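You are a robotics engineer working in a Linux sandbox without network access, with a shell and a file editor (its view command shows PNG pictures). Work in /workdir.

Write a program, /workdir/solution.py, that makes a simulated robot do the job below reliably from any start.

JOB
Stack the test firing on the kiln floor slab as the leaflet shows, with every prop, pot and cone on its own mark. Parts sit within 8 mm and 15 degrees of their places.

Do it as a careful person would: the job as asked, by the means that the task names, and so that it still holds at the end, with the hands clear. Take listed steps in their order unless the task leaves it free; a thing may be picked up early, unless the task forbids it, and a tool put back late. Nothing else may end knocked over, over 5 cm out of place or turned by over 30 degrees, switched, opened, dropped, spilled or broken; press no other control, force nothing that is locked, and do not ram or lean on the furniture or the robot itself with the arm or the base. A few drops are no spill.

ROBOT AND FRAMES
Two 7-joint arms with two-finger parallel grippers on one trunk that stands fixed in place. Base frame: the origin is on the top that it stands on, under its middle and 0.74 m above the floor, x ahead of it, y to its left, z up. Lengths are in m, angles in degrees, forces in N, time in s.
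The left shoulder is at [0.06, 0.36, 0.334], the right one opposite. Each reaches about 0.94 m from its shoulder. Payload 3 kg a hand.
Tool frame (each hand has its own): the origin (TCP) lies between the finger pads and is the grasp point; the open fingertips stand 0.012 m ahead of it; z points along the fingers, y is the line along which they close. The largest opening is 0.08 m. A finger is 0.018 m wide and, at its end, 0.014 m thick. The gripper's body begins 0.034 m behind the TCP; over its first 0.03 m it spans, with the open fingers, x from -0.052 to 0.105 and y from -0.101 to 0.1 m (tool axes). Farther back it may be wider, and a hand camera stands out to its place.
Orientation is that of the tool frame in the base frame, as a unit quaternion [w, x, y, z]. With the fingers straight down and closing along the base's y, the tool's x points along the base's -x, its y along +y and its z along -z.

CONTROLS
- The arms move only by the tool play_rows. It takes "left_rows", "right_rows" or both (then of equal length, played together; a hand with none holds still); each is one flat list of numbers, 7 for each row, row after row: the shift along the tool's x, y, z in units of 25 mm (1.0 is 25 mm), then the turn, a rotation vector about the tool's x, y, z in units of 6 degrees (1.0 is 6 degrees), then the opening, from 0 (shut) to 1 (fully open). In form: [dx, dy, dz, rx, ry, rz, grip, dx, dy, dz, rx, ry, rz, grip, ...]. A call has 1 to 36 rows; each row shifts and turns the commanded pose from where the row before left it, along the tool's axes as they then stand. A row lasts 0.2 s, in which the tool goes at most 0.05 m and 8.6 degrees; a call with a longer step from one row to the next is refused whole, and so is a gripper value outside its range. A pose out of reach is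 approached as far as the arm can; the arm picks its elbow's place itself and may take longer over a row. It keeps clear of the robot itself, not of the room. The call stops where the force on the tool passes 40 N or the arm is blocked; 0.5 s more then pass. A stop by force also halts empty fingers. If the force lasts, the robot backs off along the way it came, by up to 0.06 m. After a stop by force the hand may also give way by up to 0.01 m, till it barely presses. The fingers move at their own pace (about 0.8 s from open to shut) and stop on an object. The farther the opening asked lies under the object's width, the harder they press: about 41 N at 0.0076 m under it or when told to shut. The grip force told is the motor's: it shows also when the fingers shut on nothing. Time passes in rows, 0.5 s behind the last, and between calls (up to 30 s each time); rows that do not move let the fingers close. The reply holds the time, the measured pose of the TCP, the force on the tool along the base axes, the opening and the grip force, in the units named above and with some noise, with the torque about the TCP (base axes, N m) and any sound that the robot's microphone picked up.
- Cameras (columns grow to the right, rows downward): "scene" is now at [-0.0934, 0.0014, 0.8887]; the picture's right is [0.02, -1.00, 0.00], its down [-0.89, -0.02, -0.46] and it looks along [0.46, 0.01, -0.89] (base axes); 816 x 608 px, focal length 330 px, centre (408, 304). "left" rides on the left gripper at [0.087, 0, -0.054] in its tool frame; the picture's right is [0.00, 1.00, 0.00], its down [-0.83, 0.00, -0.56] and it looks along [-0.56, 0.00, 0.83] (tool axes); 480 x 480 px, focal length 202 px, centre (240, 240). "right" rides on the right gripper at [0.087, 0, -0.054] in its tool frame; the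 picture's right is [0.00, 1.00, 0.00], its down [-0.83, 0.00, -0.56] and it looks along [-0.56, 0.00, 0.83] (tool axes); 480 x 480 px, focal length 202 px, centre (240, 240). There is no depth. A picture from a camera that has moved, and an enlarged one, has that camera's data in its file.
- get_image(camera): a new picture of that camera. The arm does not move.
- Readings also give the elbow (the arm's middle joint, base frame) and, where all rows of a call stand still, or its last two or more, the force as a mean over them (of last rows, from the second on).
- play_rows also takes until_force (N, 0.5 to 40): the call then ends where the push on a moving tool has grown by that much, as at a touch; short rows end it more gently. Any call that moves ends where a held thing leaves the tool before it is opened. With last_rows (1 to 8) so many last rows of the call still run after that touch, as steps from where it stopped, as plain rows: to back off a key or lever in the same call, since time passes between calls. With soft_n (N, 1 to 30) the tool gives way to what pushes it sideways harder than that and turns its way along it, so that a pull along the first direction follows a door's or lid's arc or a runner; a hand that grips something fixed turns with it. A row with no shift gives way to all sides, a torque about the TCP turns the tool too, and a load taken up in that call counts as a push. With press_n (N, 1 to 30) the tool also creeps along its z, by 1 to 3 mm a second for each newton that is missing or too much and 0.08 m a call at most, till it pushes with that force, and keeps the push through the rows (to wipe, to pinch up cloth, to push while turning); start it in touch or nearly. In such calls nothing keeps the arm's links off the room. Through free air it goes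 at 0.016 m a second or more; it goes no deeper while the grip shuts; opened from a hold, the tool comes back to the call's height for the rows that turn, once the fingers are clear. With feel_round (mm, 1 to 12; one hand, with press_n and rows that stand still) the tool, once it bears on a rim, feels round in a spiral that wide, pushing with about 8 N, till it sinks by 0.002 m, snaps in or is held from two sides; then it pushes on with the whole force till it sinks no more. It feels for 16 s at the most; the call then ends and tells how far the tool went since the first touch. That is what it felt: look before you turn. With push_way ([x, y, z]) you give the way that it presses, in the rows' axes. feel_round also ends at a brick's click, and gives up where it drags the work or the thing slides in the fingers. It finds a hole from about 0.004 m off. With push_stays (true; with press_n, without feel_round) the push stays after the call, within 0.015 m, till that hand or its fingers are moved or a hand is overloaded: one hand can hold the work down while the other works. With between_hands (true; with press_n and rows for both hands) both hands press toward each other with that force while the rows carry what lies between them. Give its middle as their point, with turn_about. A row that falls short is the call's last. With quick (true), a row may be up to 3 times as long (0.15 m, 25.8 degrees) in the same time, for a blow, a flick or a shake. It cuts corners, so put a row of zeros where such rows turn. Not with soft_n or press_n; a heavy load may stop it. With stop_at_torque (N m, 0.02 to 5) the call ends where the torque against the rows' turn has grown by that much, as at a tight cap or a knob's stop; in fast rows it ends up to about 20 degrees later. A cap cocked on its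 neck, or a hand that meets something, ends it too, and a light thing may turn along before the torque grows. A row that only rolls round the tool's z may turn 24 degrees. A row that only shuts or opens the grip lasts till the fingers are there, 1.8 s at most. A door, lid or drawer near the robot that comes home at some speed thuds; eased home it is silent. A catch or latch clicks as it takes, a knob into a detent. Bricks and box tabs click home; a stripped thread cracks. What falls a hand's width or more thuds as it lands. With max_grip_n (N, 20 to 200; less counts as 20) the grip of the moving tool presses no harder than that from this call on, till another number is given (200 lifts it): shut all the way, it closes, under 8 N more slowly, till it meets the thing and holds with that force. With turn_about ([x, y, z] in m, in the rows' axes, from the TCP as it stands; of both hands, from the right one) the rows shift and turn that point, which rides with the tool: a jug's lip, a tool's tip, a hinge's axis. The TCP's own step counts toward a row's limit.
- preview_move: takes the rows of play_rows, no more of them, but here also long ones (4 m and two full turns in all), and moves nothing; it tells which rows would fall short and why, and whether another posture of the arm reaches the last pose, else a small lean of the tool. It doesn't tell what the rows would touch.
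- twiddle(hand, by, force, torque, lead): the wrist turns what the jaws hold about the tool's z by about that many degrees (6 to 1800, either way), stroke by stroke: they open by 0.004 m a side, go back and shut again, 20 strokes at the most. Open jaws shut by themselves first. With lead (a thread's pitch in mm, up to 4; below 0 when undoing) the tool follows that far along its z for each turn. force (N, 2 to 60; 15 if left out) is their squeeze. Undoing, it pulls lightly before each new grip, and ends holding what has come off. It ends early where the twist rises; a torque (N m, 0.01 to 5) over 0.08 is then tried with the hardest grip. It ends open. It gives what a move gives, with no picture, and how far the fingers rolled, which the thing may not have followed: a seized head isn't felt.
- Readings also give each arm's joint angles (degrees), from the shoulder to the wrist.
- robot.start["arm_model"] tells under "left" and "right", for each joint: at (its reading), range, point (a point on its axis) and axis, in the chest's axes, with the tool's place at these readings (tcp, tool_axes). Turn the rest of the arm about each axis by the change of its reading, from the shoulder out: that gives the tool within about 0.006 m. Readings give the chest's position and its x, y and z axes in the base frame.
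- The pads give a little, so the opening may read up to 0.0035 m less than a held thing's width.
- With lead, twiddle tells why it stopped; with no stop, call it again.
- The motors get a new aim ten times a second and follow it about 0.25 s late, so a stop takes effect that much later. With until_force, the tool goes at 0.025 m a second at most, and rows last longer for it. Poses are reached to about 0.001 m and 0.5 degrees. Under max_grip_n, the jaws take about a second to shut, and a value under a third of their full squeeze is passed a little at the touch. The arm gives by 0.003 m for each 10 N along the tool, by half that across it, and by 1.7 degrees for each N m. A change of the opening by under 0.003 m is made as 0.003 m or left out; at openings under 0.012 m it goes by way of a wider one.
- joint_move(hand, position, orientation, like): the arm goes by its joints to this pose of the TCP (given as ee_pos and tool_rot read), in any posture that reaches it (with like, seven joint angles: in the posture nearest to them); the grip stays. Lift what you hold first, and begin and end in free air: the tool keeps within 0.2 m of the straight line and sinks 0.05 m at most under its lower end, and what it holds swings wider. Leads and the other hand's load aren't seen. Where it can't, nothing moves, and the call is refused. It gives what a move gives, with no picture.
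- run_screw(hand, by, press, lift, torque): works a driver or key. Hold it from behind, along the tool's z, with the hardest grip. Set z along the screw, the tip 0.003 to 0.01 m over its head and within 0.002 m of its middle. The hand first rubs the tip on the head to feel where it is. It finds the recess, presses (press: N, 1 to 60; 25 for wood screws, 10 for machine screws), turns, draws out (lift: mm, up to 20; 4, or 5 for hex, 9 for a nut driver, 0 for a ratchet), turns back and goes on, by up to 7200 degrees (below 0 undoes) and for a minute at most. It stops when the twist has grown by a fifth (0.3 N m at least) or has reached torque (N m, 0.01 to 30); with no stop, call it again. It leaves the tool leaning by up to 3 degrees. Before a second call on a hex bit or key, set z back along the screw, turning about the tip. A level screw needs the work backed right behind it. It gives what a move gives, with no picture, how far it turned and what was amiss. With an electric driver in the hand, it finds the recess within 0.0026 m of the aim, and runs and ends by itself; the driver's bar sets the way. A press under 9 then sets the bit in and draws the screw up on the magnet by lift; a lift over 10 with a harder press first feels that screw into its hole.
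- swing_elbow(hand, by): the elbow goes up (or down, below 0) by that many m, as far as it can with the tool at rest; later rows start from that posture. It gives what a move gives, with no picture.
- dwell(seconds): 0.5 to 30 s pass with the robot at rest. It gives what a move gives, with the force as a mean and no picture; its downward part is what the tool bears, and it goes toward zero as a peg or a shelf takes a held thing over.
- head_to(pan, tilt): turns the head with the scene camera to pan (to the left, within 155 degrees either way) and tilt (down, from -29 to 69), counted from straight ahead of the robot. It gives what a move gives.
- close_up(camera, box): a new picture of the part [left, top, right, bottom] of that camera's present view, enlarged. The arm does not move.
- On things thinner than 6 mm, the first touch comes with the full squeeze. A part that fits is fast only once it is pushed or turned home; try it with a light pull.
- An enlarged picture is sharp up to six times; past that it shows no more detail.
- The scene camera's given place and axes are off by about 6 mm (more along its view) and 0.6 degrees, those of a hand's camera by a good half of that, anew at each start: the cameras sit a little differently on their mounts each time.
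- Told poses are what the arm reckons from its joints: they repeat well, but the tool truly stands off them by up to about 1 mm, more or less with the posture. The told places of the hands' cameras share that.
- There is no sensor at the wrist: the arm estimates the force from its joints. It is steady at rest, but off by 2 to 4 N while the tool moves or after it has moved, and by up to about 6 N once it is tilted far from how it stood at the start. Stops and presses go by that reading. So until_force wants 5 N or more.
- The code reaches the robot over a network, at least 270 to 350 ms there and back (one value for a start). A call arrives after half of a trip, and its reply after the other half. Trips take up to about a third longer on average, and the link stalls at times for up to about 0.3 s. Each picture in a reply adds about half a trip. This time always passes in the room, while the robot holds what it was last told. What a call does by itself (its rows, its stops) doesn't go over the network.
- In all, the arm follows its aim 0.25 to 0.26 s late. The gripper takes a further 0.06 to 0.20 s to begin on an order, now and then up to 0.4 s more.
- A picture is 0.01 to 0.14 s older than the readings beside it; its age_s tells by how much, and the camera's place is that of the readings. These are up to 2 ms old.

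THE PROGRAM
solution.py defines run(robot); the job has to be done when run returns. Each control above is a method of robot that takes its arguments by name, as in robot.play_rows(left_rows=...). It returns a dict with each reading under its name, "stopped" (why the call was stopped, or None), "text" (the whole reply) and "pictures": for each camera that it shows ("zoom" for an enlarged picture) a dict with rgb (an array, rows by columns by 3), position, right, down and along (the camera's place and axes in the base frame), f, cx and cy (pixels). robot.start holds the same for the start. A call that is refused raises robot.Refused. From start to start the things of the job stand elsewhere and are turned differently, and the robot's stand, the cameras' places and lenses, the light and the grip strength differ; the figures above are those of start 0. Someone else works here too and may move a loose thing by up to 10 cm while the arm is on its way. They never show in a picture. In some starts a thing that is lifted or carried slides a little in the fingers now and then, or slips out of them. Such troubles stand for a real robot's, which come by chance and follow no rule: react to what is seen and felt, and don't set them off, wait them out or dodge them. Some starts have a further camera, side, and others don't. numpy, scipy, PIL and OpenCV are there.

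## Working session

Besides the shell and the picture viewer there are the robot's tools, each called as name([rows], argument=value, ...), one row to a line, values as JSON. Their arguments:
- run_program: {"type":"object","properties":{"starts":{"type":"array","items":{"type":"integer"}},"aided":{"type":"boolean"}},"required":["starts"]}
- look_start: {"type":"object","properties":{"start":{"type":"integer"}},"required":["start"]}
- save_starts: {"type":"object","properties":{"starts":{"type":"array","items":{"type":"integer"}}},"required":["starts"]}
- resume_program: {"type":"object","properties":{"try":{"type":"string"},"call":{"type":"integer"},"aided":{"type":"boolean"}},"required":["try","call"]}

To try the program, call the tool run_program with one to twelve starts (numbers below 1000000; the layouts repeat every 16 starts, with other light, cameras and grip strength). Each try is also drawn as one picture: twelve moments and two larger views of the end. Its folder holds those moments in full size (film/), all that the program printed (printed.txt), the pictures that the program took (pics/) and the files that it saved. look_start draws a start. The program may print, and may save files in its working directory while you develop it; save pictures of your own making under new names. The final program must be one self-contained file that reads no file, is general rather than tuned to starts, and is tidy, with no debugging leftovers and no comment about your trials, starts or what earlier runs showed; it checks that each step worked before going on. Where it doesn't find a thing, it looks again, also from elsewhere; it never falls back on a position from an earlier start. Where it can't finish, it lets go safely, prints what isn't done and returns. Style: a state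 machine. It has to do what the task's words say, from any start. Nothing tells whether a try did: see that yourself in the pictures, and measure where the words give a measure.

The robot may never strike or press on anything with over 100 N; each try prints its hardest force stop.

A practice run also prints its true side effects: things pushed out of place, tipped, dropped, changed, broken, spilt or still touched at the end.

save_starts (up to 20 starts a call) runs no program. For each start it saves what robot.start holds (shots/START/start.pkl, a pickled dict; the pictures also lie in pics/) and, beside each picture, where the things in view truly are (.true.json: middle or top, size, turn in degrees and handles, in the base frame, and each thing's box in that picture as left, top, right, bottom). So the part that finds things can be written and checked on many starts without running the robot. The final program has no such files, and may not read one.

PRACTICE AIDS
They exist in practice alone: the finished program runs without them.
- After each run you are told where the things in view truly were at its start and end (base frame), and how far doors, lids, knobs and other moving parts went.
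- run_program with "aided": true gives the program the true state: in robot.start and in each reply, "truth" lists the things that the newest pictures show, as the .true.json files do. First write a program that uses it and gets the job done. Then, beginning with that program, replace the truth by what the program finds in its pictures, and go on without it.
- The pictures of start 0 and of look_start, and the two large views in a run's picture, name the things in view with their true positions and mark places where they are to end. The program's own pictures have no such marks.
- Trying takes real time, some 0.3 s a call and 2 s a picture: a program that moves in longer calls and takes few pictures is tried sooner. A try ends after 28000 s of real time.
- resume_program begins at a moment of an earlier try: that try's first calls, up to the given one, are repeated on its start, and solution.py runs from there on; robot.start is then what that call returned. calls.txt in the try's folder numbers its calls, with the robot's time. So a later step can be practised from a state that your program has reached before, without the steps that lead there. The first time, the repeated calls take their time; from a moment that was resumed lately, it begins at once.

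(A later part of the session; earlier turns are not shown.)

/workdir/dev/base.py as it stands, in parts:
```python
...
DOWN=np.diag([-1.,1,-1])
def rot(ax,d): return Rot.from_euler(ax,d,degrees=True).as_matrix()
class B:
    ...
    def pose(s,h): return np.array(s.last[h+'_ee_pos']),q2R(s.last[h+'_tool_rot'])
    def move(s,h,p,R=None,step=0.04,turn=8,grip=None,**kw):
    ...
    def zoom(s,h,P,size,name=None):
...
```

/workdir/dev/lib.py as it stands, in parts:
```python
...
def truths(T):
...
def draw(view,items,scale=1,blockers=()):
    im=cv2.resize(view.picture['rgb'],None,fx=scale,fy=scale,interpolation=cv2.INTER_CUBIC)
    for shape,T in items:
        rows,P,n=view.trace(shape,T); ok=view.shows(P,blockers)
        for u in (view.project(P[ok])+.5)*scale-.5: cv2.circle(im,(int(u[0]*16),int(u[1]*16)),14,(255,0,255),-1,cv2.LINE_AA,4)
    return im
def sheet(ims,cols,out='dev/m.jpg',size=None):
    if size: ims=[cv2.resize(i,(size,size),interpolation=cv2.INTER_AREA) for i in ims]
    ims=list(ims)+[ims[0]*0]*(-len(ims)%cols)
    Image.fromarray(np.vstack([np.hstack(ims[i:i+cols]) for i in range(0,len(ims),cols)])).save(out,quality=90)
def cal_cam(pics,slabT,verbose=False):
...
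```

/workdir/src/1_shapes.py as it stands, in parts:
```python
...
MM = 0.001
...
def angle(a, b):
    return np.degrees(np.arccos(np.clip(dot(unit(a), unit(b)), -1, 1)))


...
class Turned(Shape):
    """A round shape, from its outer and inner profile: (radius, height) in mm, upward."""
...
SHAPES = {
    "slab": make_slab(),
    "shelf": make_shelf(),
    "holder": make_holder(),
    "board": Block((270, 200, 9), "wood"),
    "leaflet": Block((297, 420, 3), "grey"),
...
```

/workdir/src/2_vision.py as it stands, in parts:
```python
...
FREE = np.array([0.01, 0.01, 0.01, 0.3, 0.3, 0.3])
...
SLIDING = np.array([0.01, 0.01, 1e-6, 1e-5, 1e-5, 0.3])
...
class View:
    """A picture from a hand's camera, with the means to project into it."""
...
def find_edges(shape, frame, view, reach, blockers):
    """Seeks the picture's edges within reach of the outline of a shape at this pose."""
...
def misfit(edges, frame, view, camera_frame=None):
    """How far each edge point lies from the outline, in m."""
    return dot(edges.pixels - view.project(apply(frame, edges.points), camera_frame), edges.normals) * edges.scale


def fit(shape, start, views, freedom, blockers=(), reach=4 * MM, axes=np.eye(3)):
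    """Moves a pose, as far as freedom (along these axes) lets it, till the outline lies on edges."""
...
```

```bash
cd /workdir && cat > dev/t5.py <<'EOF'
from lib import *
OBS=pickle.load(open('dev/obs.pkl','rb'))
from collections import Counter
print(Counter((o[0],o[1]) for o in OBS))
ims=[]
for k in ('blue','green','yellow','red','prop'):
    for suf in 'abs':
        o=[o for o in OBS if o[0]==k and o[1]==suf]
        if not o: ims.append(np.zeros((480,480,3),np.uint8)); continue
        o=o[0]
        v=View(o[2],o[3],o[4]); ims.append(draw(v,[(SHAPES[k],o[5])]))
sheet(ims[:12],3)
EOF
python3 dev/t5.py; cat shots/3/pics/*scene*.true.json | head -c 2500; ls runs/008_start19 runs/004_start9
```

```text
Counter({('prop', 'b'): 11, ('prop', 'a'): 8, ('blue', 'a'): 4, ('blue', 'b'): 4, ('yellow', 's'): 4, ('red', 's'): 4, ('yellow', 'a'): 3, ('yellow', 'b'): 3, ('red', 'b'): 3, ('white', 'a'): 3, ('pink', 'a'): 3, ('teal', 'a'): 2, ('teal', 'b'): 2, ('white', 'b'): 2, ('pink', 's'): 2, ('green', 'a'): 2, ('red', 'a'): 2, ('pink', 'b'): 1})
{"time_s": 0.0, "things": [{"name": "kiln floor slab", "centre": [0.45, 0.023, 0.009], "size": [0.17, 0.17, 0.018], "yaw": 88.0, "tilt": 0, "foot_top_z": [0.0, 0.018], "box": [367, 294, 427, 347]}, {"name": "kiln prop", "centre": [0.612, -0.359, 0.03], "size": [0.028, 0.027, 0.06], "yaw": -161.0, "tilt": 0, "foot_top_z": [0.0, 0.06], "box": [511, 261, 525, 279]}, {"name": "kiln prop", "centre": [0.689, -0.156, 0.03], "size": [0.028, 0.027, 0.06], "yaw": -64.0, "tilt": 0, "foot_top_z": [0.0, 0.06], "box": [447, 244, 457, 262]}, {"name": "kiln prop", "centre": [0.635, -0.203, 0.039], "size": [0.028, 0.027, 0.06], "yaw": 127.0, "tilt": 0, "foot_top_z": [0.009, 0.069], "box": [463, 254, 474, 273]}, {"name": "round kiln shelf", "centre":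 [0.47, -0.231, 0.033], "size": [0.15, 0.15, 0.008], "yaw": 91.0, "tilt": 0, "foot_top_z": [0.029, 0.037], "box": [458, 287, 510, 331]}, {"name": "green bud vase", "centre": [0.647, 0.068, 0.024], "size": [0.034, 0.032, 0.047], "yaw": 33.0, "tilt": 0, "foot_top_z": [0.0, 0.047], "box": [379, 258, 389, 273]}, {"name": "blue test beaker", "centre": [0.612, -0.03, 0.02], "size": [0.033, 0.031, 0.04], "yaw": -133.0, "tilt": 0, "foot_top_z": [0.0, 0.04], "box": [409, 266, 420, 281]}, {"name": "red thumb pot", "centre": [0.469, 0.408, 0.019], "size": [0.039, 0.037, 0.038], "yaw": 52.0, "tilt": 0, "foot_top_z": [0.0, 0.038], "box": [258, 305, 274, 321]}, {"name": "yellow brush jar", "centre": [0.666, 0.352, 0.021], "size": [0.033, 0.033, 0.042], "yaw": 29.0, "tilt": 0, "foot_top_z": [0.0, 0.042], "box": [291, 254, 304, 270]}, {"name": "cone holder", "centre": [0.357, 0.276, 0.017], "size": [0.09, 0.028, 0.016], "yaw": -73.0, "tilt": 0, "foot_top_z": [0.009, 0.025], "box": [289, 338, 324, 358]}, {"name": "pink firing cone", "centre": [0.588, 0.243, 0.037], "size": [0.013, 0.013, 0.056], "yaw": 90.0, "tilt": 0, "foot_top_z": [0.009, 0.065], "box": [324, 272, 330, 284]}, {"name": "white firing cone", "centre": [0.587, 0.298, 0.037], "size": [0.013, 0.013, 0.056], "yaw": 90.0, "tilt": 0, "foot_top_z": [0.009, 0.065], "box": [306, 272, 313, 285]}, {"name": "teal firing cone", "centre": [0.588, 0.188, 0.037], "size": [0.013, 0.013, 0.056], "yaw": 90.0, "tilt": 0, "foot_top_z": [0.009, 0.065], "box": [342, 271, 348, 284]}, {"name": "test ware board", "centre": [0.488, 0.242, 0.005], "size": [0.2, 0.27, 0.009], "yaw": 90.0, "tilt": 0, "foot_top_z": [0.0, 0.009], "box": [284, 274, 361, 352]}, {"name": "kiln furniture board", "centre": [0.512, -runs/004_start9:
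a0.pkl
a0.png
a1.pkl
a1.png
a2.pkl
a2.png
a3.pkl
a3.png
a4.pkl
a4.png
a5.pkl
a5.png
b0.pkl
b0.png
b1.pkl
b1.png
b2.pkl
b2.png
b3.pkl
b3.png
b4.pkl
b4.png
b5.pkl
b5.png
b6.pkl
b6.png
b7.pkl
b7.png
b8.pkl
b8.png
b9.pkl
b9.png
calls.txt
film
film.png
pics
printed.txt
solution.py

runs/008_start19:
blue_a.pkl
blue_a.png
blue_b.pkl
blue_b.png
cal_left_-70.pkl
cal_left_-70.png
cal_left_0.pkl
cal_left_0.png
cal_left_70.pkl
cal_left_70.png
cal_right_-70.pkl
cal_right_-70.png
cal_right_0.pkl
cal_right_0.png
cal_right_70.pkl
cal_right_70.png
calls.txt
end.pkl
end.png
film
film.png
green_a.pkl
green_a.png
green_b.pkl
green_b.png
holder_a.pkl
holder_a.png
holder_b.pkl
holder_b.png
pics
pink_a.pkl
pink_a.png
pink_b.pkl
pink_b.png
pink_s.pkl
pink_s.png
printed.txt
prop0_a.pkl
prop0_a.png
prop0_b.pkl
prop0_b.png
prop1_a.pkl
prop1_a.png
prop1_b.pkl
prop1_b.png
prop2_a.pkl
prop2_a.png
prop2_b.pkl
prop2_b.png
red_a.pkl
red_a.png
red_b.pkl
red_b.png
red_s.pkl
red_s.png
shelf_a.pkl
shelf_a.png
shelf_b.pkl
shelf_b.png
solution.py
teal_a.pkl
teal_a.png
teal_b.pkl
teal_b.png
white_a.pkl
white_a.png
white_b.pkl
white_b.png
yellow_a.pkl
yellow_a.png
yellow_b.pkl
yellow_b.png
yellow_s.pkl
yellow_s.png
```

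View /workdir/dev/m.jpg

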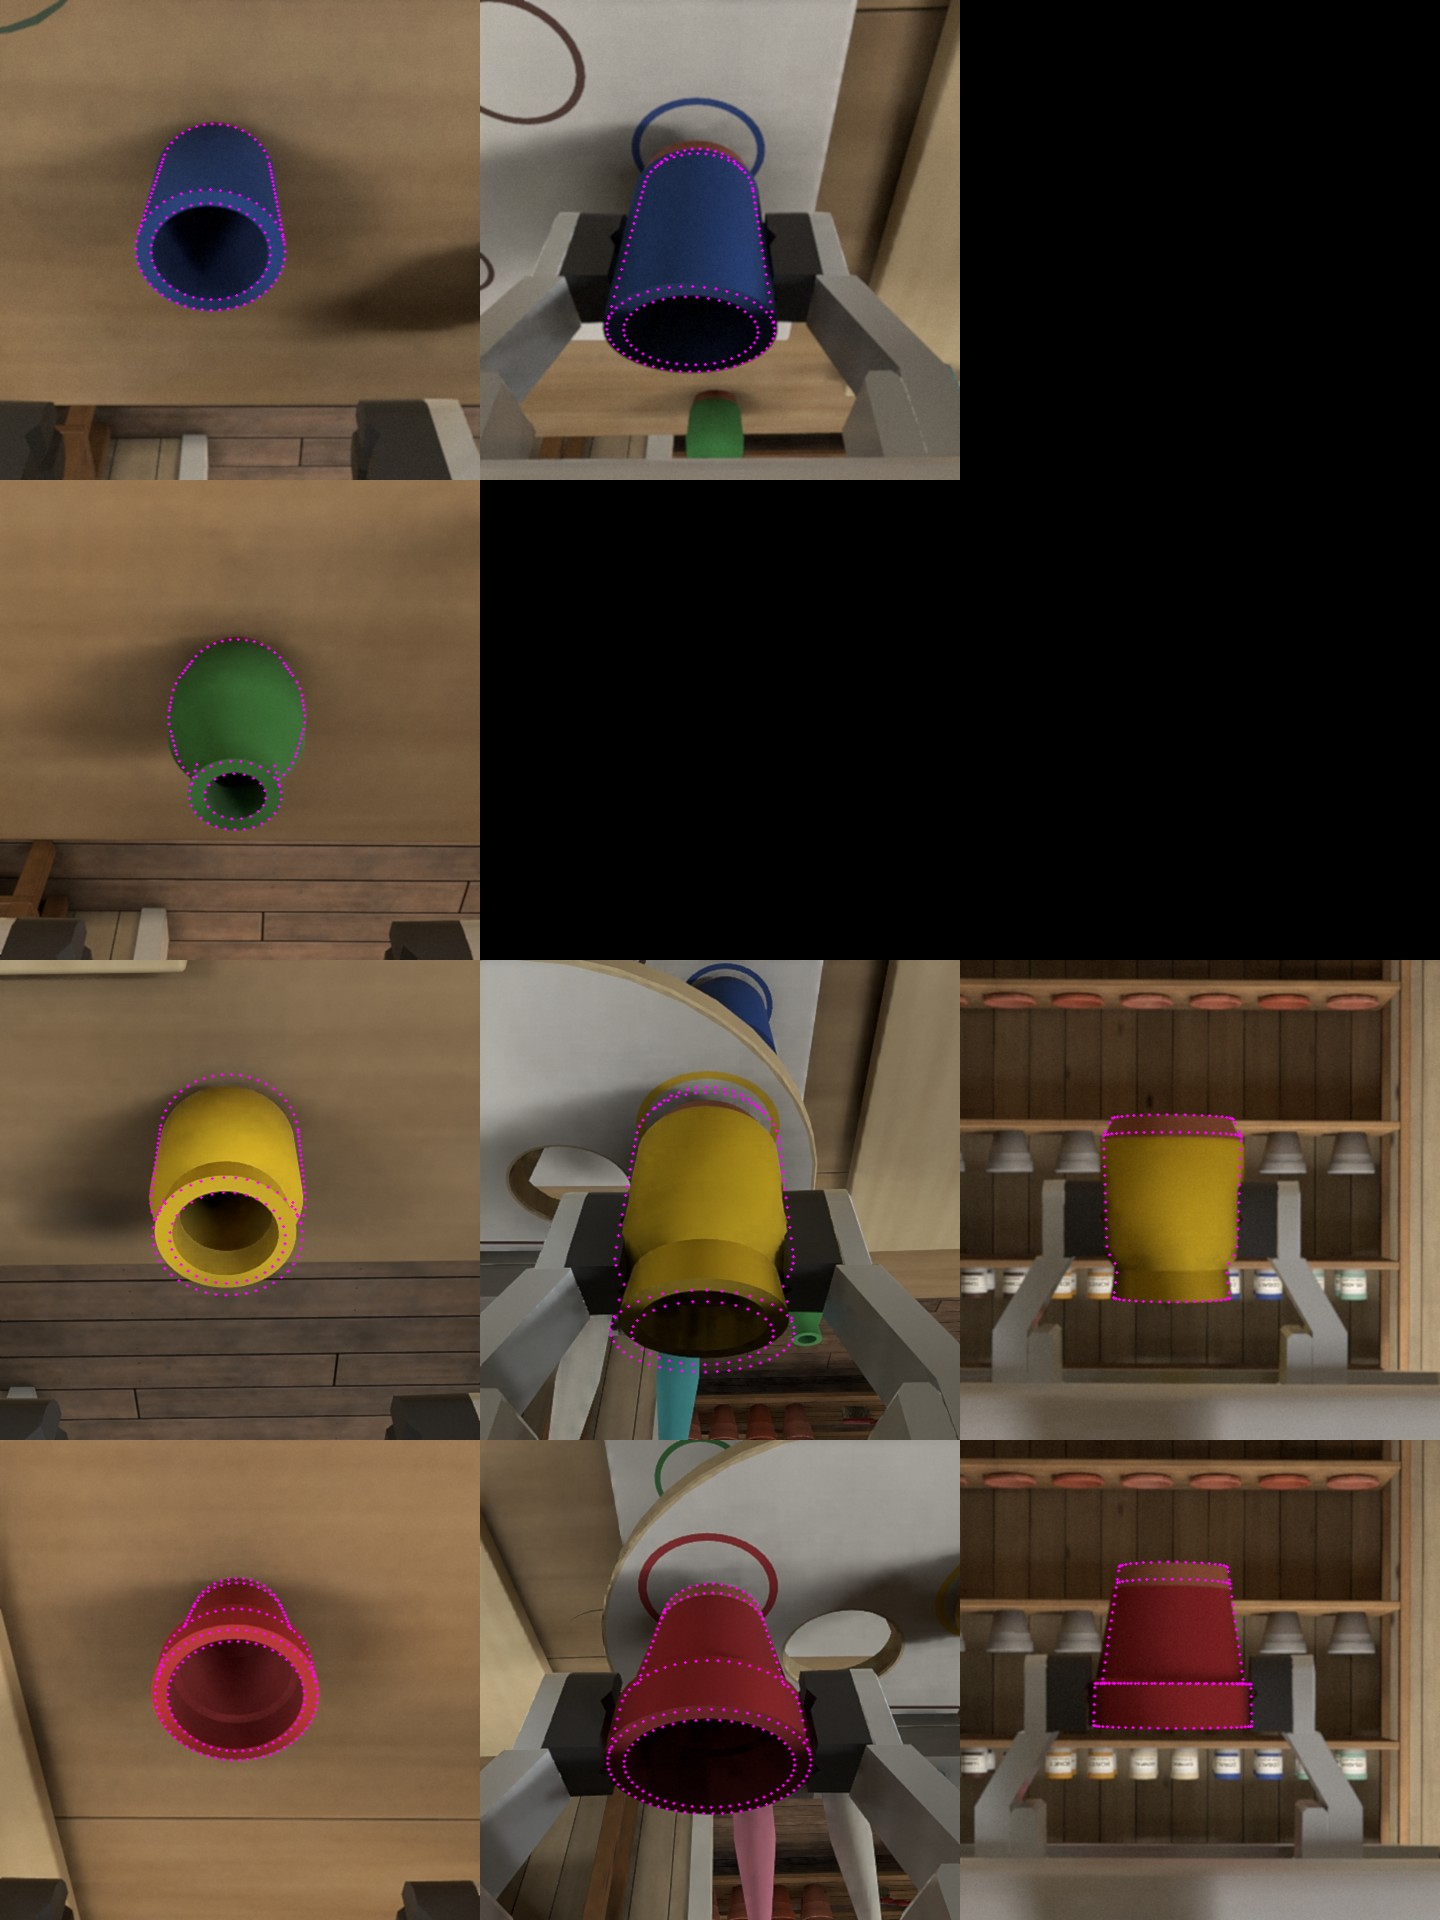

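```bash
cd /workdir && sed -n '30,200p' runs/008_start19/solution.py
```

```text
        d=np.array(P)-C; z=d@al; u=240+202*(d@ri)/z; v=240+202*(d@dn)/z
        w=int(min(240,max(40,202*size/2/z)))
        u=int(np.clip(u,w,480-w)); v=int(np.clip(v,w,480-w))
        r=s.r.close_up(camera=h,box=[u-w,v-w,u+w,v+w])
        if name:
            Image.fromarray(r['pictures']['zoom']['rgb']).save(name+'.png')
            pickle.dump((r['pictures']['zoom'],r.get('truth'),p,R),open(name+'.pkl','wb'))
        return r
def run(robot):
    b=B(robot)
    T=robot.start['truth']
    def get(n,i=0): return [t for t in T if n in t['name']][i]
    S=get('slab'); Sc=np.array(S['centre']); sy=S['yaw']-90; Rs=rot('z',sy)
    def at(x,y,z): return np.r_[Sc[:2],0]+Rs@[x,y,z]
    def still(h,g=None,n=2,**kw):
        if g is not None: b.grip[h]=g
        b.last=robot.play_rows(**{h+'_rows':([0]*6+[b.grip[h]])*n},**kw)
    def cal(h):
        for a in (-70,0,70):
            Ra=rot('z',a)@DOWN@rot('y',0 if a else 20)
            b.move(h,Sc+[0,0,0.17]+rot('z',a)@[0.05,0,0],Ra); still(h)
            b.zoom(h,Sc,0.27,f'cal_{h}_{a}')
    def say(tag,h):
        r=b.last; print(tag,r['t'],r[h+'_ee_pos'],r[h+'_width'],r[h+'_grip_force'],r[h+'_wrist_force'],[l for l in r['text'].split('\n') if 'sound' in l or 'heard' in l])
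    def pp(h,name,p,yaw,q,yaw2,w,show=False,hover=0.01):
        R=rot('z',yaw)@DOWN; R2=rot('z',yaw2)@DOWN; p=np.array(p)
        b.move(h,[p[0],p[1],0.2],R,grip=min(1,(w+0.014)/0.08))
        b.move(h,p+[0,0,0.07],R); still(h)
        b.zoom(h,p,0.2 if w>0.05 else 0.12,name+'_a')
        b.move(h,p,R,step=0.015)
        still(h,0,max_grip_n=20 if w<0.05 else 200); say(name+' grip',h)
        b.move(h,[p[0],p[1],0.2],R); say('  lift',h)
        if show:
            b.move(h,[0.55,0.1,0.36],rot('z',90)@DOWN); still(h)
            b.zoom('right',[0.55,0.1,0.35],0.075,name+'_s'); print('  shown',b.pose(h)[0])
        b.move(h,[q[0],q[1],0.2],R2)
        b.move(h,q+[0,0,hover],R2,step=0.02); still(h)
        b.zoom(h,q,0.2 if w>0.05 else 0.12,name+'_b')
        b.move(h,q,R2,step=0.002,until_force=7); say('  put',h); print('  want',q)
        still(h,min(1,(w+0.01)/0.08))
        b.move(h,[q[0],q[1],0.2],R2,step=0.02)
    def top(n,dz,i=0):
        t=get(n,i); return [t['centre'][0],t['centre'][1],t['foot_top_z'][0]+dz]
    def watch():
        b.move('right',[0.55,-0.2,0.30],rot('z',90)@DOWN)
        b.move('right',[0.55,-0.1,0.392],rot('z',90)@DOWN@rot('y',-56))
    b.move('left',[0.5,0.45,0.3]); cal('right'); b.move('right',[0.55,-0.4,0.3]); cal('left'); b.move('left',[0.5,0.3,0.3],DOWN)
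    pp('right','blue',top('blue',0.028),0,at(-.027,.047,.018+.028),sy,0.033)
    watch()
    def showonly(n,dz,w,yaw=0):
        h='left';p=np.array(top(n,dz));R=rot('z',yaw)@DOWN
        b.move(h,[p[0],p[1],0.2],R,grip=(w+0.014)/0.08); b.move(h,p,R,step=0.02); still(h,0,max_grip_n=20); say(n+' show',h)
        b.move(h,[p[0],p[1],0.2],R); b.move(h,[0.55,0.25,0.36],rot('z',-90)@DOWN); b.move(h,[0.55,0.1,0.36]); still(h)
        b.zoom('right',[0.55,0.1,0.35],0.075,n.split()[0]+'_s'); print('  shown',b.pose(h)[0])
        b.move(h,[0.55,0.25,0.36]);b.move(h,[p[0],p[1],0.2],R); b.move(h,p+[0,0,0.01],R,step=0.02);b.move(h,p,R,step=0.003); still(h,(w+0.014)/0.08); b.move(h,[p[0],p[1],0.2],R)
    showonly('red',0.033,0.039); showonly('yellow brush',0.028,0.033); showonly('pink',0.028,0.013,90)
    b.move('right',[0.55,-0.4,0.3],DOWN)
    pp('left','green',top('green',0.024),0,at(-.027,-.047,.018+.024),sy,0.034)
    b.move('left',[0.5,0.45,0.3])
    for i,(x,y,a) in enumerate([(-.056,0,90),(.028,.0485,0),(.028,-.0485,0)]):
        pp('right',f'prop{i}',top('prop',0.046,i),0,at(x,y,.018+.046),sy+a,0.028)
    t=get('shelf'); y=t['yaw']-90
    pp('right','shelf',np.array(t['centre'])+rot('z',y)@[0,-0.0465,0.0],y,at(0,-0.0465,0.082),sy,0.057)
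    b.move('right',[0.55,-0.4,0.3],DOWN)
    t=get('holder'); y=t['yaw']-90
    pp('left','holder',np.array(t['centre'])+[0,0,0.007],y+90,at(0.046,0,0.086+0.015),sy+90,0.028)
    for n,y in (('teal',0.03),('white',0),('pink',-0.03)):
        pp('left',n,top(n,0.028),90,at(0.046,y,0.090+0.028),sy+90,0.013,hover=0.017)
    pp('left','yellow',top('yellow brush',0.028),0,at(-.026,.042,.086+.028),sy,0.033)
    pp('left','red',top('red',0.033),0,at(-.026,-.042,.086+.033),sy,0.039)
    b.zoom('left',at(0,0,0.1),0.2,'end')
```

```bash
cd /workdir && cp dev/base.py solution.py && cat >> solution.py <<'EOF'
def run(robot):
    b=B(robot)
    T=robot.start['truth']
    def get(n,i=0): return [t for t in T if n in t['name']][i]
    S=get('slab'); Sc=np.array(S['centre'])
    def still(h,g=None,n=2,**kw):
        if g is not None: b.grip[h]=g
        b.last=robot.play_rows(**{h+'_rows':([0]*6+[b.grip[h]])*n},**kw)
    def cal(h):
        for a in (-70,0,70):
            Ra=rot('z',a)@DOWN@rot('y',0 if a else 20)
            b.move(h,Sc+[0,0,0.17]+rot('z',a)@[0.05,0,0],Ra); still(h)
            b.zoom(h,Sc,0.27,f'cal_{h}_{a}')
    def top(n,dz,i=0):
        t=get(n,i); return [t['centre'][0],t['centre'][1],t['foot_top_z'][0]+dz]
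    def watch():
        b.move('right',[0.55,-0.2,0.30],rot('z',90)@DOWN)
        b.move('right',[0.55,-0.1,0.392],rot('z',90)@DOWN@rot('y',-56))
    b.move('left',[0.5,0.45,0.3]); cal('right'); b.move('right',[0.55,-0.4,0.3],DOWN); cal('left'); b.move('left',[0.5,0.3,0.3],DOWN)
    # a prop to the slab
    h='right'; p=np.array(top('prop',0.046,0))
    b.move(h,[p[0],p[1],0.2],DOWN,grip=0.55); b.move(h,p+[0,0,0.07]); still(h); b.zoom(h,p,0.09,'prop_a'); b.move(h,p,step=0.02); still(h); b.zoom(h,p-[0,0,0.01],0.09,'prop_c');still(h,0,max_grip_n=20)
    b.move(h,[p[0],p[1],0.2]); b.move(h,Sc+[0,0,0.2]); b.move(h,Sc+[0,0,0.056],step=0.02); still(h,0.6); b.move(h,Sc+[0,0,0.2])
    watch()
    def showonly(n,p,w):
        h='left';p=np.array(p);R=DOWN
        b.move(h,[p[0],p[1],0.2],R,grip=(w+0.024)/0.08); b.move(h,p+[0,0,0.07]); still(h); b.zoom(h,p,0.08,n+'_a2')
        b.move(h,p,R,step=0.02); still(h); b.zoom(h,p-[0,0,0.005],0.08,n+'_c2'); still(h,0,max_grip_n=20); print(n,b.last['left_width'])
        b.move(h,[p[0],p[1],0.2],R); b.move(h,[0.55,0.25,0.36],rot('z',-90)@DOWN); b.move(h,[0.55,0.1,0.36]); still(h)
        for a in (0,-25,-60,25):
            b.move(h,[0.55,0.1,0.36],rot('z',-90)@DOWN@rot('y',a)); still(h)
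            b.zoom('right',[0.55,0.1,0.35],0.085,n+f'_s{a}')
        b.move(h,[0.55,0.25,0.36],rot('z',-90)@DOWN);b.move(h,[p[0],p[1],0.2],R); b.move(h,p+[0,0,0.01],R,step=0.02);b.move(h,p,R,step=0.003); still(h,(w+0.014)/0.08); b.move(h,[p[0],p[1],0.2],R)
    showonly('blue',top('blue',0.028),0.033); showonly('green',top('green',0.021),0.034); showonly('prop',Sc+[0,0,0.055],0.028)
    showonly('yellow',top('yellow brush',0.028),0.033); showonly('red',top('red',0.033),0.039)
EOF
python3 - <<'EOF'
import numpy as np,sys
sys.path.insert(0,'dev')
from base import *
for a in (0,-25,-60,25):
    R=rot('z',-90)@DOWN@rot('y',a); print(a,R[:,2].round(2),(R@[.087,0,-.054]).round(3))
R=rot('z',90)@DOWN@rot('y',-56); print(R[:,2],R@[.087,0,-.054]+[0.55,-0.1,0.392],R@[-.56,0,.83])
EOF
```

```text
0 [ 0.  0. -1.] [-0.     0.087  0.054]
-25 [ 0.   -0.42 -0.91] [-0.     0.102  0.012]
-60 [ 0.   -0.87 -0.5 ] [-0.     0.09  -0.048]
25 [-0.    0.42 -0.91] [-0.     0.056  0.086]
[ 1.84083320e-16  8.29037573e-01 -5.59192903e-01] [ 0.55       -0.19341781  0.35007015] [2.22321986e-16 1.00124921e+00 1.30930750e-04]
```

run_program(starts=[3], aided=true)

```text
start 3: the program ran to its end; ended at 316 s after 186 calls; force stops 0; side effects: none; picture: runs/010_start3/film.png
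truly, at the start (base frame, m): kiln floor slab middle [0.45, 0.023, 0.009], turned 88.0 degrees; kiln prop middle [0.612, -0.359, 0.03], turned -161.0 degrees; kiln prop middle [0.689, -0.156, 0.03], turned -64.0 degrees; kiln prop middle [0.635, -0.203, 0.039], turned 127.0 degrees; round kiln shelf middle [0.47, -0.231, 0.033], turned 91.0 degrees; green bud vase middle [0.647, 0.068, 0.024], turned 33.0 degrees; blue test beaker middle [0.612, -0.03, 0.02], turned -133.0 degrees; red thumb pot middle [0.469, 0.408, 0.019], turned 52.0 degrees; yellow brush jar middle [0.666, 0.352, 0.021], turned 29.0 degrees; cone holder middle [0.357, 0.276, 0.017], turned -73.0 degrees; pink firing cone middle [0.588, 0.243, 0.037], turned 90.0 degrees; white firing cone middle [0.587, 0.298, 0.037], turned 90.0 degrees; teal firing cone middle [0.588, 0.188, 0.037], turned 90.0 degrees; test ware board middle [0.488, 0.242, 0.005], turned 90.0 degrees; kiln furniture board middle [0.512, -0.23, 0.015], turned 91.0 degrees; yellow painting shirt middle [0.261, 0.48, 0.033], its own corners (two of the hem, then the upper outer ends) [[0.345, 0.49, 0.002], [0.275, 0.476, 0.001], [0.216, 0.578, 0.001], [0.321, 0.406, 0.001]], the middle of its top edge [0.174, 0.506, 0.002], 21% lying open
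truly, at the end (base frame, m): kiln floor slab middle [0.45, 0.023, 0.009], turned 88.0 degrees; kiln prop middle [0.451, 0.024, 0.048], turned -161.0 degrees; kiln prop middle [0.689, -0.156, 0.03], turned -64.0 degrees; kiln prop middle [0.635, -0.203, 0.039], turned 127.0 degrees; round kiln shelf middle [0.47, -0.231, 0.033], turned 91.0 degrees; green bud vase middle [0.647, 0.06, 0.024], turned 35.0 degrees; blue test beaker middle [0.613, -0.03, 0.02], turned -133.0 degrees; red thumb pot middle [0.47, 0.408, 0.019], turned 52.0 degrees; yellow brush jar middle [0.665, 0.353, 0.021], turned 34.0 degrees; cone holder middle [0.357, 0.276, 0.017], turned -73.0 degrees; pink firing cone middle [0.588, 0.243, 0.037], turned 90.0 degrees; white firing cone middle [0.587, 0.298, 0.037], turned 90.0 degrees; teal firing cone middle [0.588, 0.188, 0.037], turned 90.0 degrees; test ware board middle [0.488, 0.242, 0.005], turned 90.0 degrees; yellow painting shirt middle [0.261, 0.48, 0.033], its own corners (two of the hem, then the upper outer ends) [[0.345, 0.49, 0.002], [0.275, 0.476, 0.001], [0.216, 0.578, 0.001], [0.321, 0.406, 0.001]], the middle of its top edge [0.174, 0.506, 0.002], 21% lying open; kiln furniture board middle [0.512, -0.23, 0.015], turned 91.0 degrees
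blue 0.032
green 0.0318
prop 0.0278
yellow 0.0301
red 0.0378
```

```bash
cd /workdir && cat > dev/t4.py <<'EOF'
from lib import *
from base import rot,DOWN
OBS=[]
d='runs/010_start3/'
L=lambda n:pickle.load(open(d+n+'.pkl','rb'))
TT=truths(L('cal_left_0')[1]); slab=[t for t in TT if t[0]=='slab'][0][1]
cams={h:cal_cam([(L(f'cal_{h}_{a}')[0],L(f'cal_{h}_{a}')[2]) for a in (-70,0,70)],slab,True) for h in ('left','right')}
ims=[]
for k,dz,w in [('blue',28,33),('green',21,34),('prop',46,28),('yellow',28,33),('red',33,39)]:
    sh=SHAPES[k]
    for suf in ['a2','c2','s0','s-25','s-60','s25']:
        p,_,t,R=L(f'{k}_{suf}')
        off=Z*(sh.height/2-dz*MM)
        if suf[0]=='s':
            v=View(p,cams['right'],0.048); Rr=rot('z',-90)@DOWN@rot('y',int(suf[1:]))@DOWN
            T=pose(np.array([.55,.1,.36])+Rr@off,Rr)
        else:
            v=View(p,cams['left'],(w+24)*MM); T=pose(t-[0,0,0.07*(suf=='a2')]+off)
        OBS.append((k,suf,v.picture,v.camera,v.opening,T))
        ims.append(draw(v,[(sh,T)]))
pickle.dump(OBS,open('dev/obs.pkl','wb'))
sheet([i[60:420,60:420] for i in ims[:18]],6)
EOF
python3 dev/t4.py
```

```text
   [1.   1.   0.99]
   [1. 1. 1.]
   [1.   1.   0.99]
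[-2.44 -2.79 -2.32] [-0.1 -0.1  0.3] [-0.28  0.17  0.  ] 0.03786445171222069 [0.97 1.01 1.03]
   [1.   1.   0.99]
   [1. 1. 1.]
   [1.   1.   0.99]
[ 1.94  1.27 -1.06] [-0.37 -0.39  0.05] [-0.13 -0.01  0.  ] 0.06380195050352586 [1.   1.   0.99]
```

View /workdir/dev/m.jpg

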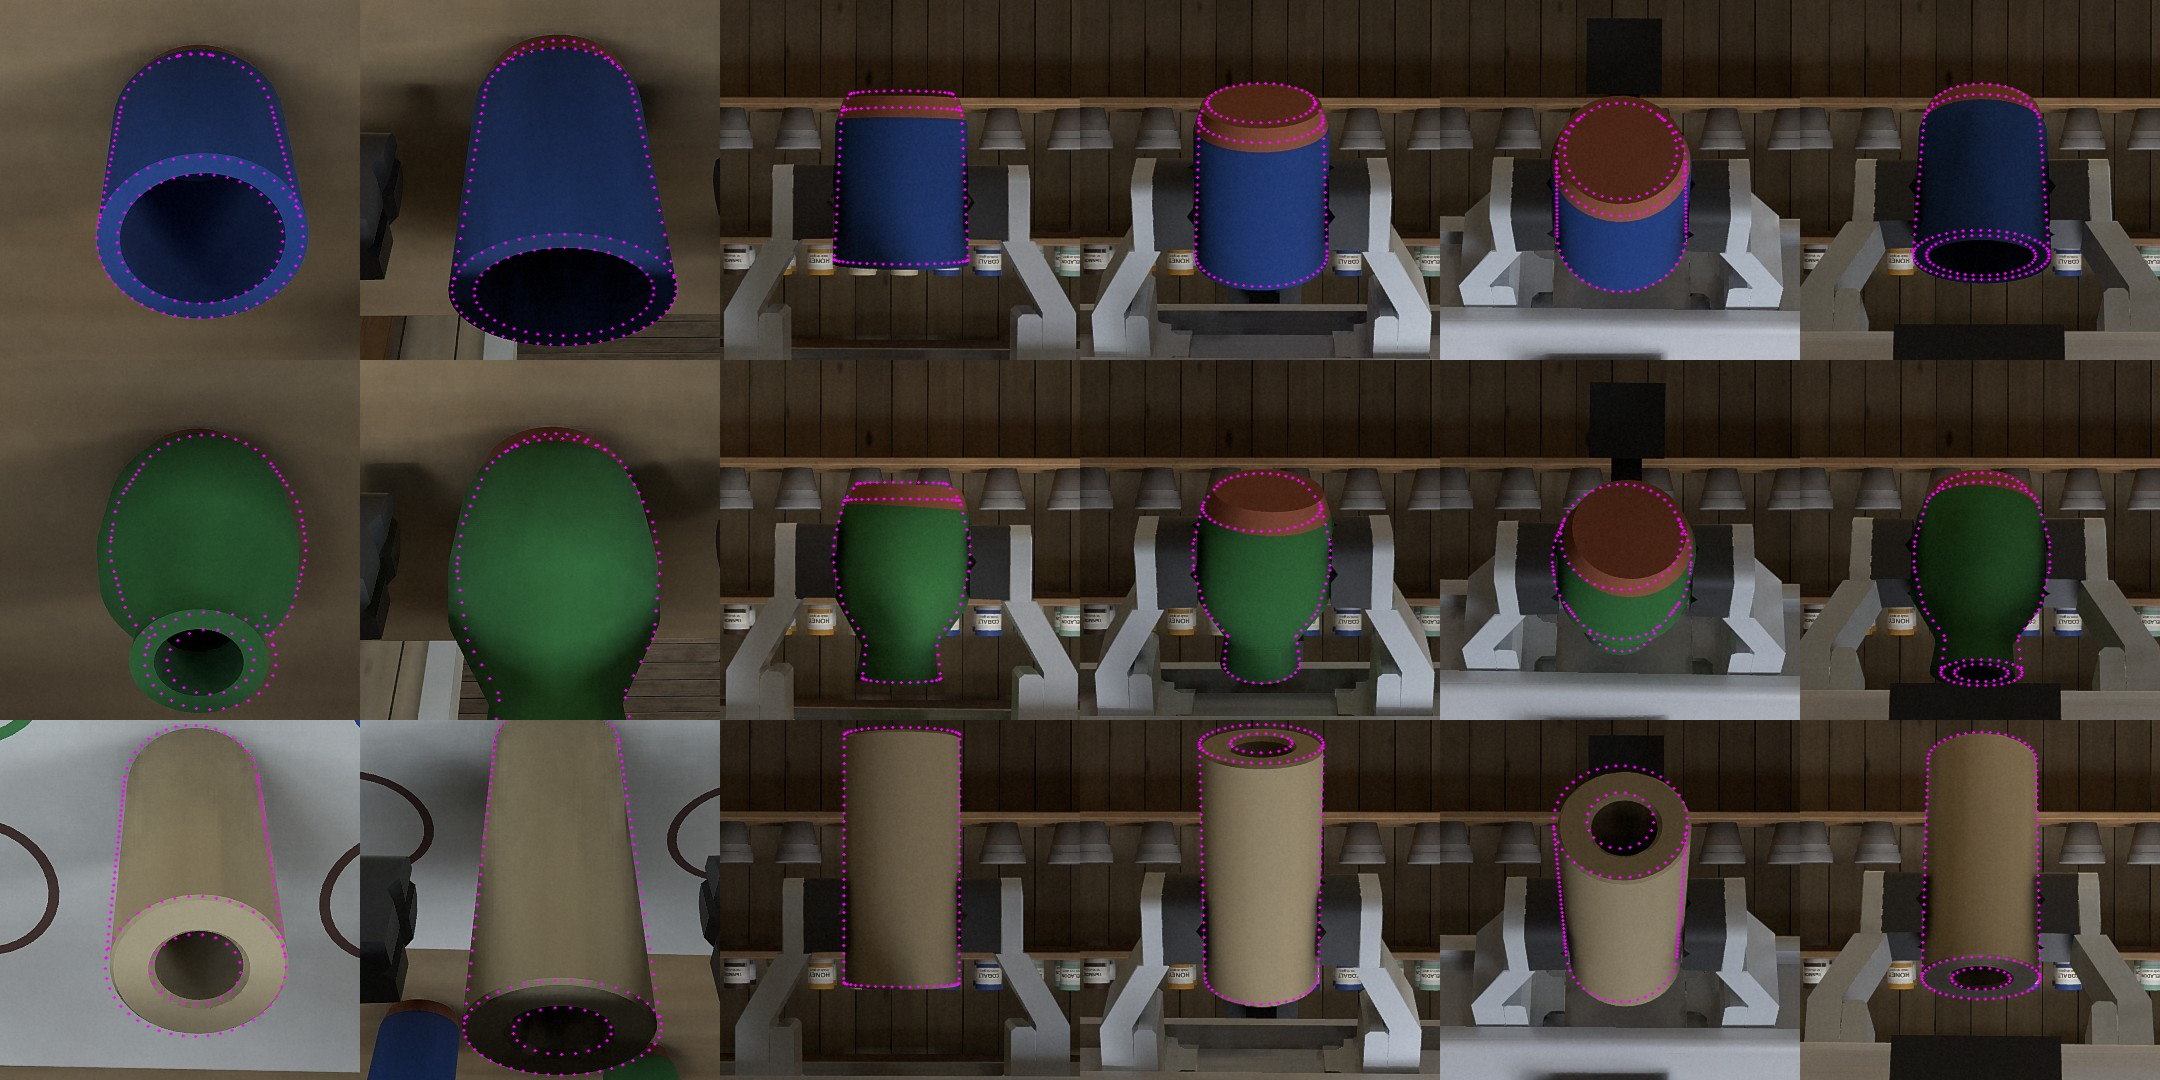

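```bash
cd /workdir && cat > dev/t6.py <<'EOF'
from lib import *
OBS=pickle.load(open('dev/obs.pkl','rb'))
P={
'blue':([13.7,15.9,6,16.1,13],lambda p:Turned([(p[0],0),(p[1],p[2]),(p[3],40)],[(0,4),(p[4]-.5,4.1),(p[4],40)],'blue',foot=p[2])),
'green':([12.5,15,5.5,16.3,19,14.3,29,8.7,38.5,9.5,6.3],lambda p:Turned([(p[0],0),(p[1],p[2]),(p[3],p[4]),(p[5],p[6]),(p[7],p[8]),(p[9],47)],[(0,4),(p[10]-.5,4.1),(p[10],47)],'green',foot=p[2])),
'yellow':([13.5,15.6,4.5,15,31,12.5,35,13.3,10.4],lambda p:Turned([(p[0],0),(p[1],p[2]),(p[3],p[4]),(p[5],p[6]),(p[7],42)],[(0,4),(p[8]-.5,4.1),(p[8],42)],'yellow',foot=p[2])),
'red':([13,13.6,4.5,17,28,18.7,19,16],lambda p:Turned([(p[0],0),(p[1],p[2]),(p[3],p[4]-.1),(p[5],p[4]),(p[6],38)],[(0,4),(11,4.1),(p[7],38)],'red',foot=p[2])),
'prop':([13.2,13.9,0.8,7],lambda p:Turned([(p[0],0),(p[1],p[2]),(p[1],60-p[2]),(p[0],60)],[(p[3],0),(p[3],60)],'wood')),
}
ims=[]
for k in sys.argv[1:]:
    p,mk=P[k]; p=np.array(p,float)
    O=[(o[1],View(*o[2:5]),o[5]) for o in OBS if o[0]==k]
    def poses(sh):
        out=[]
        for suf,v,T in O:
            fr=np.array([.01,1e-5,.01,.3,.3,.3]) if suf[0]=='s' else SLIDING
            out.append(fit(sh,T,[v],fr,reach=3*MM))
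        return out
    def cost(p,F):
        sh=mk(p); c=0
        for (suf,v,T),f in zip(O,F):
            e=find_edges(sh,f.pose,v,1.2*MM,()); m=np.where(e.found,np.abs(misfit(e,f.pose,v))/MM,1.0)
            c+=np.average(np.minimum(m,0.8),weights=e.weights)
        return c/len(O)
    for it,st in enumerate((.5,.5,.3,.3,.2,.2,.1,.1)):
        F=poses(mk(p)); c=cost(p,F)
        for i in range(len(p)):
            for s in (st,-st):
                for _ in range(3):
                    q=p.copy(); q[i]+=s
                    if q[i]<=0.1: break
                    cq=cost(q,F)
                    if cq<c: p,c=q,cq
                    else: break
    sh=mk(p);F=poses(sh)
    print(k,p,round(c,3))
    for (suf,v,T),f in zip(O,F):
        g=fit(sh,T,[v],FREE)
        print('  ',suf,(f.pose-T)[:3,3]*1000,round(angle(f.pose[:3,2],T[:3,2]),1),np.array(f[1:]),'| free',(g.pose-f.pose)[:3,3]*1000,round(angle(g.pose[:3,2],f.pose[:3,2]),1),round(g.edges,2))
        ims.append(draw(v,[(sh,f.pose)])[60:420,60:420])
sheet(ims,6,out='dev/m%s.jpg'%('' if 'blue' in sys.argv else '2'))
EOF
(python3 dev/t6.py blue green > /tmp/a.txt &  python3 dev/t6.py yellow red prop > /tmp/b.txt; wait); cat /tmp/a.txt /tmp/b.txt
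```

```text
blue [14.1 15.9  5.2 16.5 12.9] 0.102
   a2 [-0.15  0.42 -0.  ] 0.0 [0.99 1.   1.  ] | free [ 1.67  0.29 -1.56] 1.6 0.79
   c2 [ 0.11 -0.22 -0.  ] 0.0 [0.98 1.   1.  ] | free [ 0.36  0.02 -0.22] 0.1 0.99
   s0 [0.04 0.   1.03] 0.7 [1. 1. 1.] | free [ 0.01  0.4  -0.02] 0.1 0.99
   s-25 [-0.07 -0.    0.67] 0.3 [0.99 1.   1.  ] | free [-0.01 -2.36  0.04] 0.2 1.0
   s-60 [ 0.03  0.   -0.33] 0.2 [1. 1. 1.] | free [-0.    0.64 -0.  ] 0.1 0.99
   s25 [-0.28 -0.    0.82] 0.5 [0.98 1.   1.  ] | free [-0.01 -0.3  -0.01] 0.0 0.97
green [13.1 15.   5.2 17.1 19.  15.9 28.2  8.9 39.  10.   6.4] 0.13
   a2 [ 0.12 -1.67 -0.  ] 0.0 [0.95 1.   1.  ] | free [-0.32 -0.    0.37] 0.1 0.96
   c2 [ 0.53 -0.88  0.  ] 0.0 [0.92 1.   0.82] | free [-0.38 -0.01  0.22] 0.0 0.95
   s0 [-0.15 -0.    0.67] 3.2 [0.96 1.   1.  ] | free [-0.02 -0.07 -0.01] 0.1 0.96
   s-25 [-0.49 -0.   -0.19] 2.5 [0.93 1.   1.  ] | free [-0.01 -1.76 -0.02] 0.4 0.94
   s-60 [-0.56 -0.    0.46] 3.3 [0.92 1.   1.  ] | free [-0.02 -0.84 -0.03] 0.1 0.94
   s25 [ 0.93 -0.    0.23] 3.0 [0.91 1.   1.  ] | free [-0.01 -0.79 -0.02] 0.4 0.91
yellow [14.1 16.5  5.  15.3 31.8 14.3 35.6 14.4 10.8] 0.23
   a2 [ 0.7  -1.03  0.  ] 0.0 [0.71 1.   1.  ] | free [-9.46 -0.35 12.86] 3.9 0.55
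   c2 [-0.66 -0.39  0.  ] 0.0 [0.86 1.   1.  ] | free [ 2.35  0.12 -0.78] 1.9 0.76
   s0 [-0.59  0.    0.03] 0.1 [0.89 1.   1.  ] | free [0.04 0.54 0.01] 0.1 0.9
   s-25 [-0.8  -0.    0.63] 0.8 [0.9 1.  1. ] | free [-0.03 -3.22  0.05] 0.4 0.91
   s-60 [-0.21 -0.    1.05] 0.8 [0.8 1.  1. ] | free [-0.03 -5.88 -0.06] 0.6 0.85
   s25 [ 0.03 -0.    0.01] 0.5 [0.87 1.   1.  ] | free [ 0.   -0.31 -0.  ] 0.1 0.87
red [12.7 13.8  5.6 17.6 27.7 19.1 19.2 15.8] 0.174
   a2 [-0.69  0.36 -0.  ] 0.0 [0.99 0.83 1.  ] | free [ 0.9   0.02 -1.19] 0.5 1.0
   c2 [-0.21 -0.17 -0.  ] 0.0 [0.94 1.   1.  ] | free [ 2.17  0.03 -1.32] 0.2 0.95
   s0 [0.01 0.   1.26] 2.4 [0.99 1.   1.  ] | free [-0.09  2.71 -0.35] 1.4 0.98
   s-25 [-1.28  0.   -0.63] 0.2 [0.9 1.  1. ] | free [-0.14  8.3  -0.61] 0.6 0.58
   s-60 [-0.43 -0.    1.13] 0.7 [0.94 1.   1.  ] | free [ 0.01 -2.91  0.14] 0.2 0.91
   s25 [ 0.31  0.   -0.68] 0.1 [0.99 1.   1.  ] | free [0.03 2.8  0.06] 0.2 0.96
prop [13.5 14.   0.7  7.8] 0.104
   a2 [ 0.15  0.55 -0.  ] 0.0 [1. 1. 1.] | free [ 0.76  0.02 -1.05] 0.2 1.0
   c2 [ 0.41 -0.4  -0.  ] 0.0 [1. 1. 1.] | free [ 0.15  0.   -0.08] 0.0 1.0
   s0 [-0.19 -0.    0.63] 0.6 [1. 1. 1.] | free [-0.01 -0.31 -0.04] 0.5 0.97
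   s-25 [-0.05 -0.    0.84] 0.4 [0.97 1.   1.  ] | free [-0.   -0.73  0.05] 0.4 0.97
   s-60 [-0.93 -0.    1.11] 0.7 [0.96 1.   1.  ] | free [-0.03 -1.56  0.01] 0.3 0.96
   s25 [ 0.07  0.   -0.05] 0.2 [0.98 0.87 1.  ] | free [-0.01  0.21  0.01] 0.1 0.98
```

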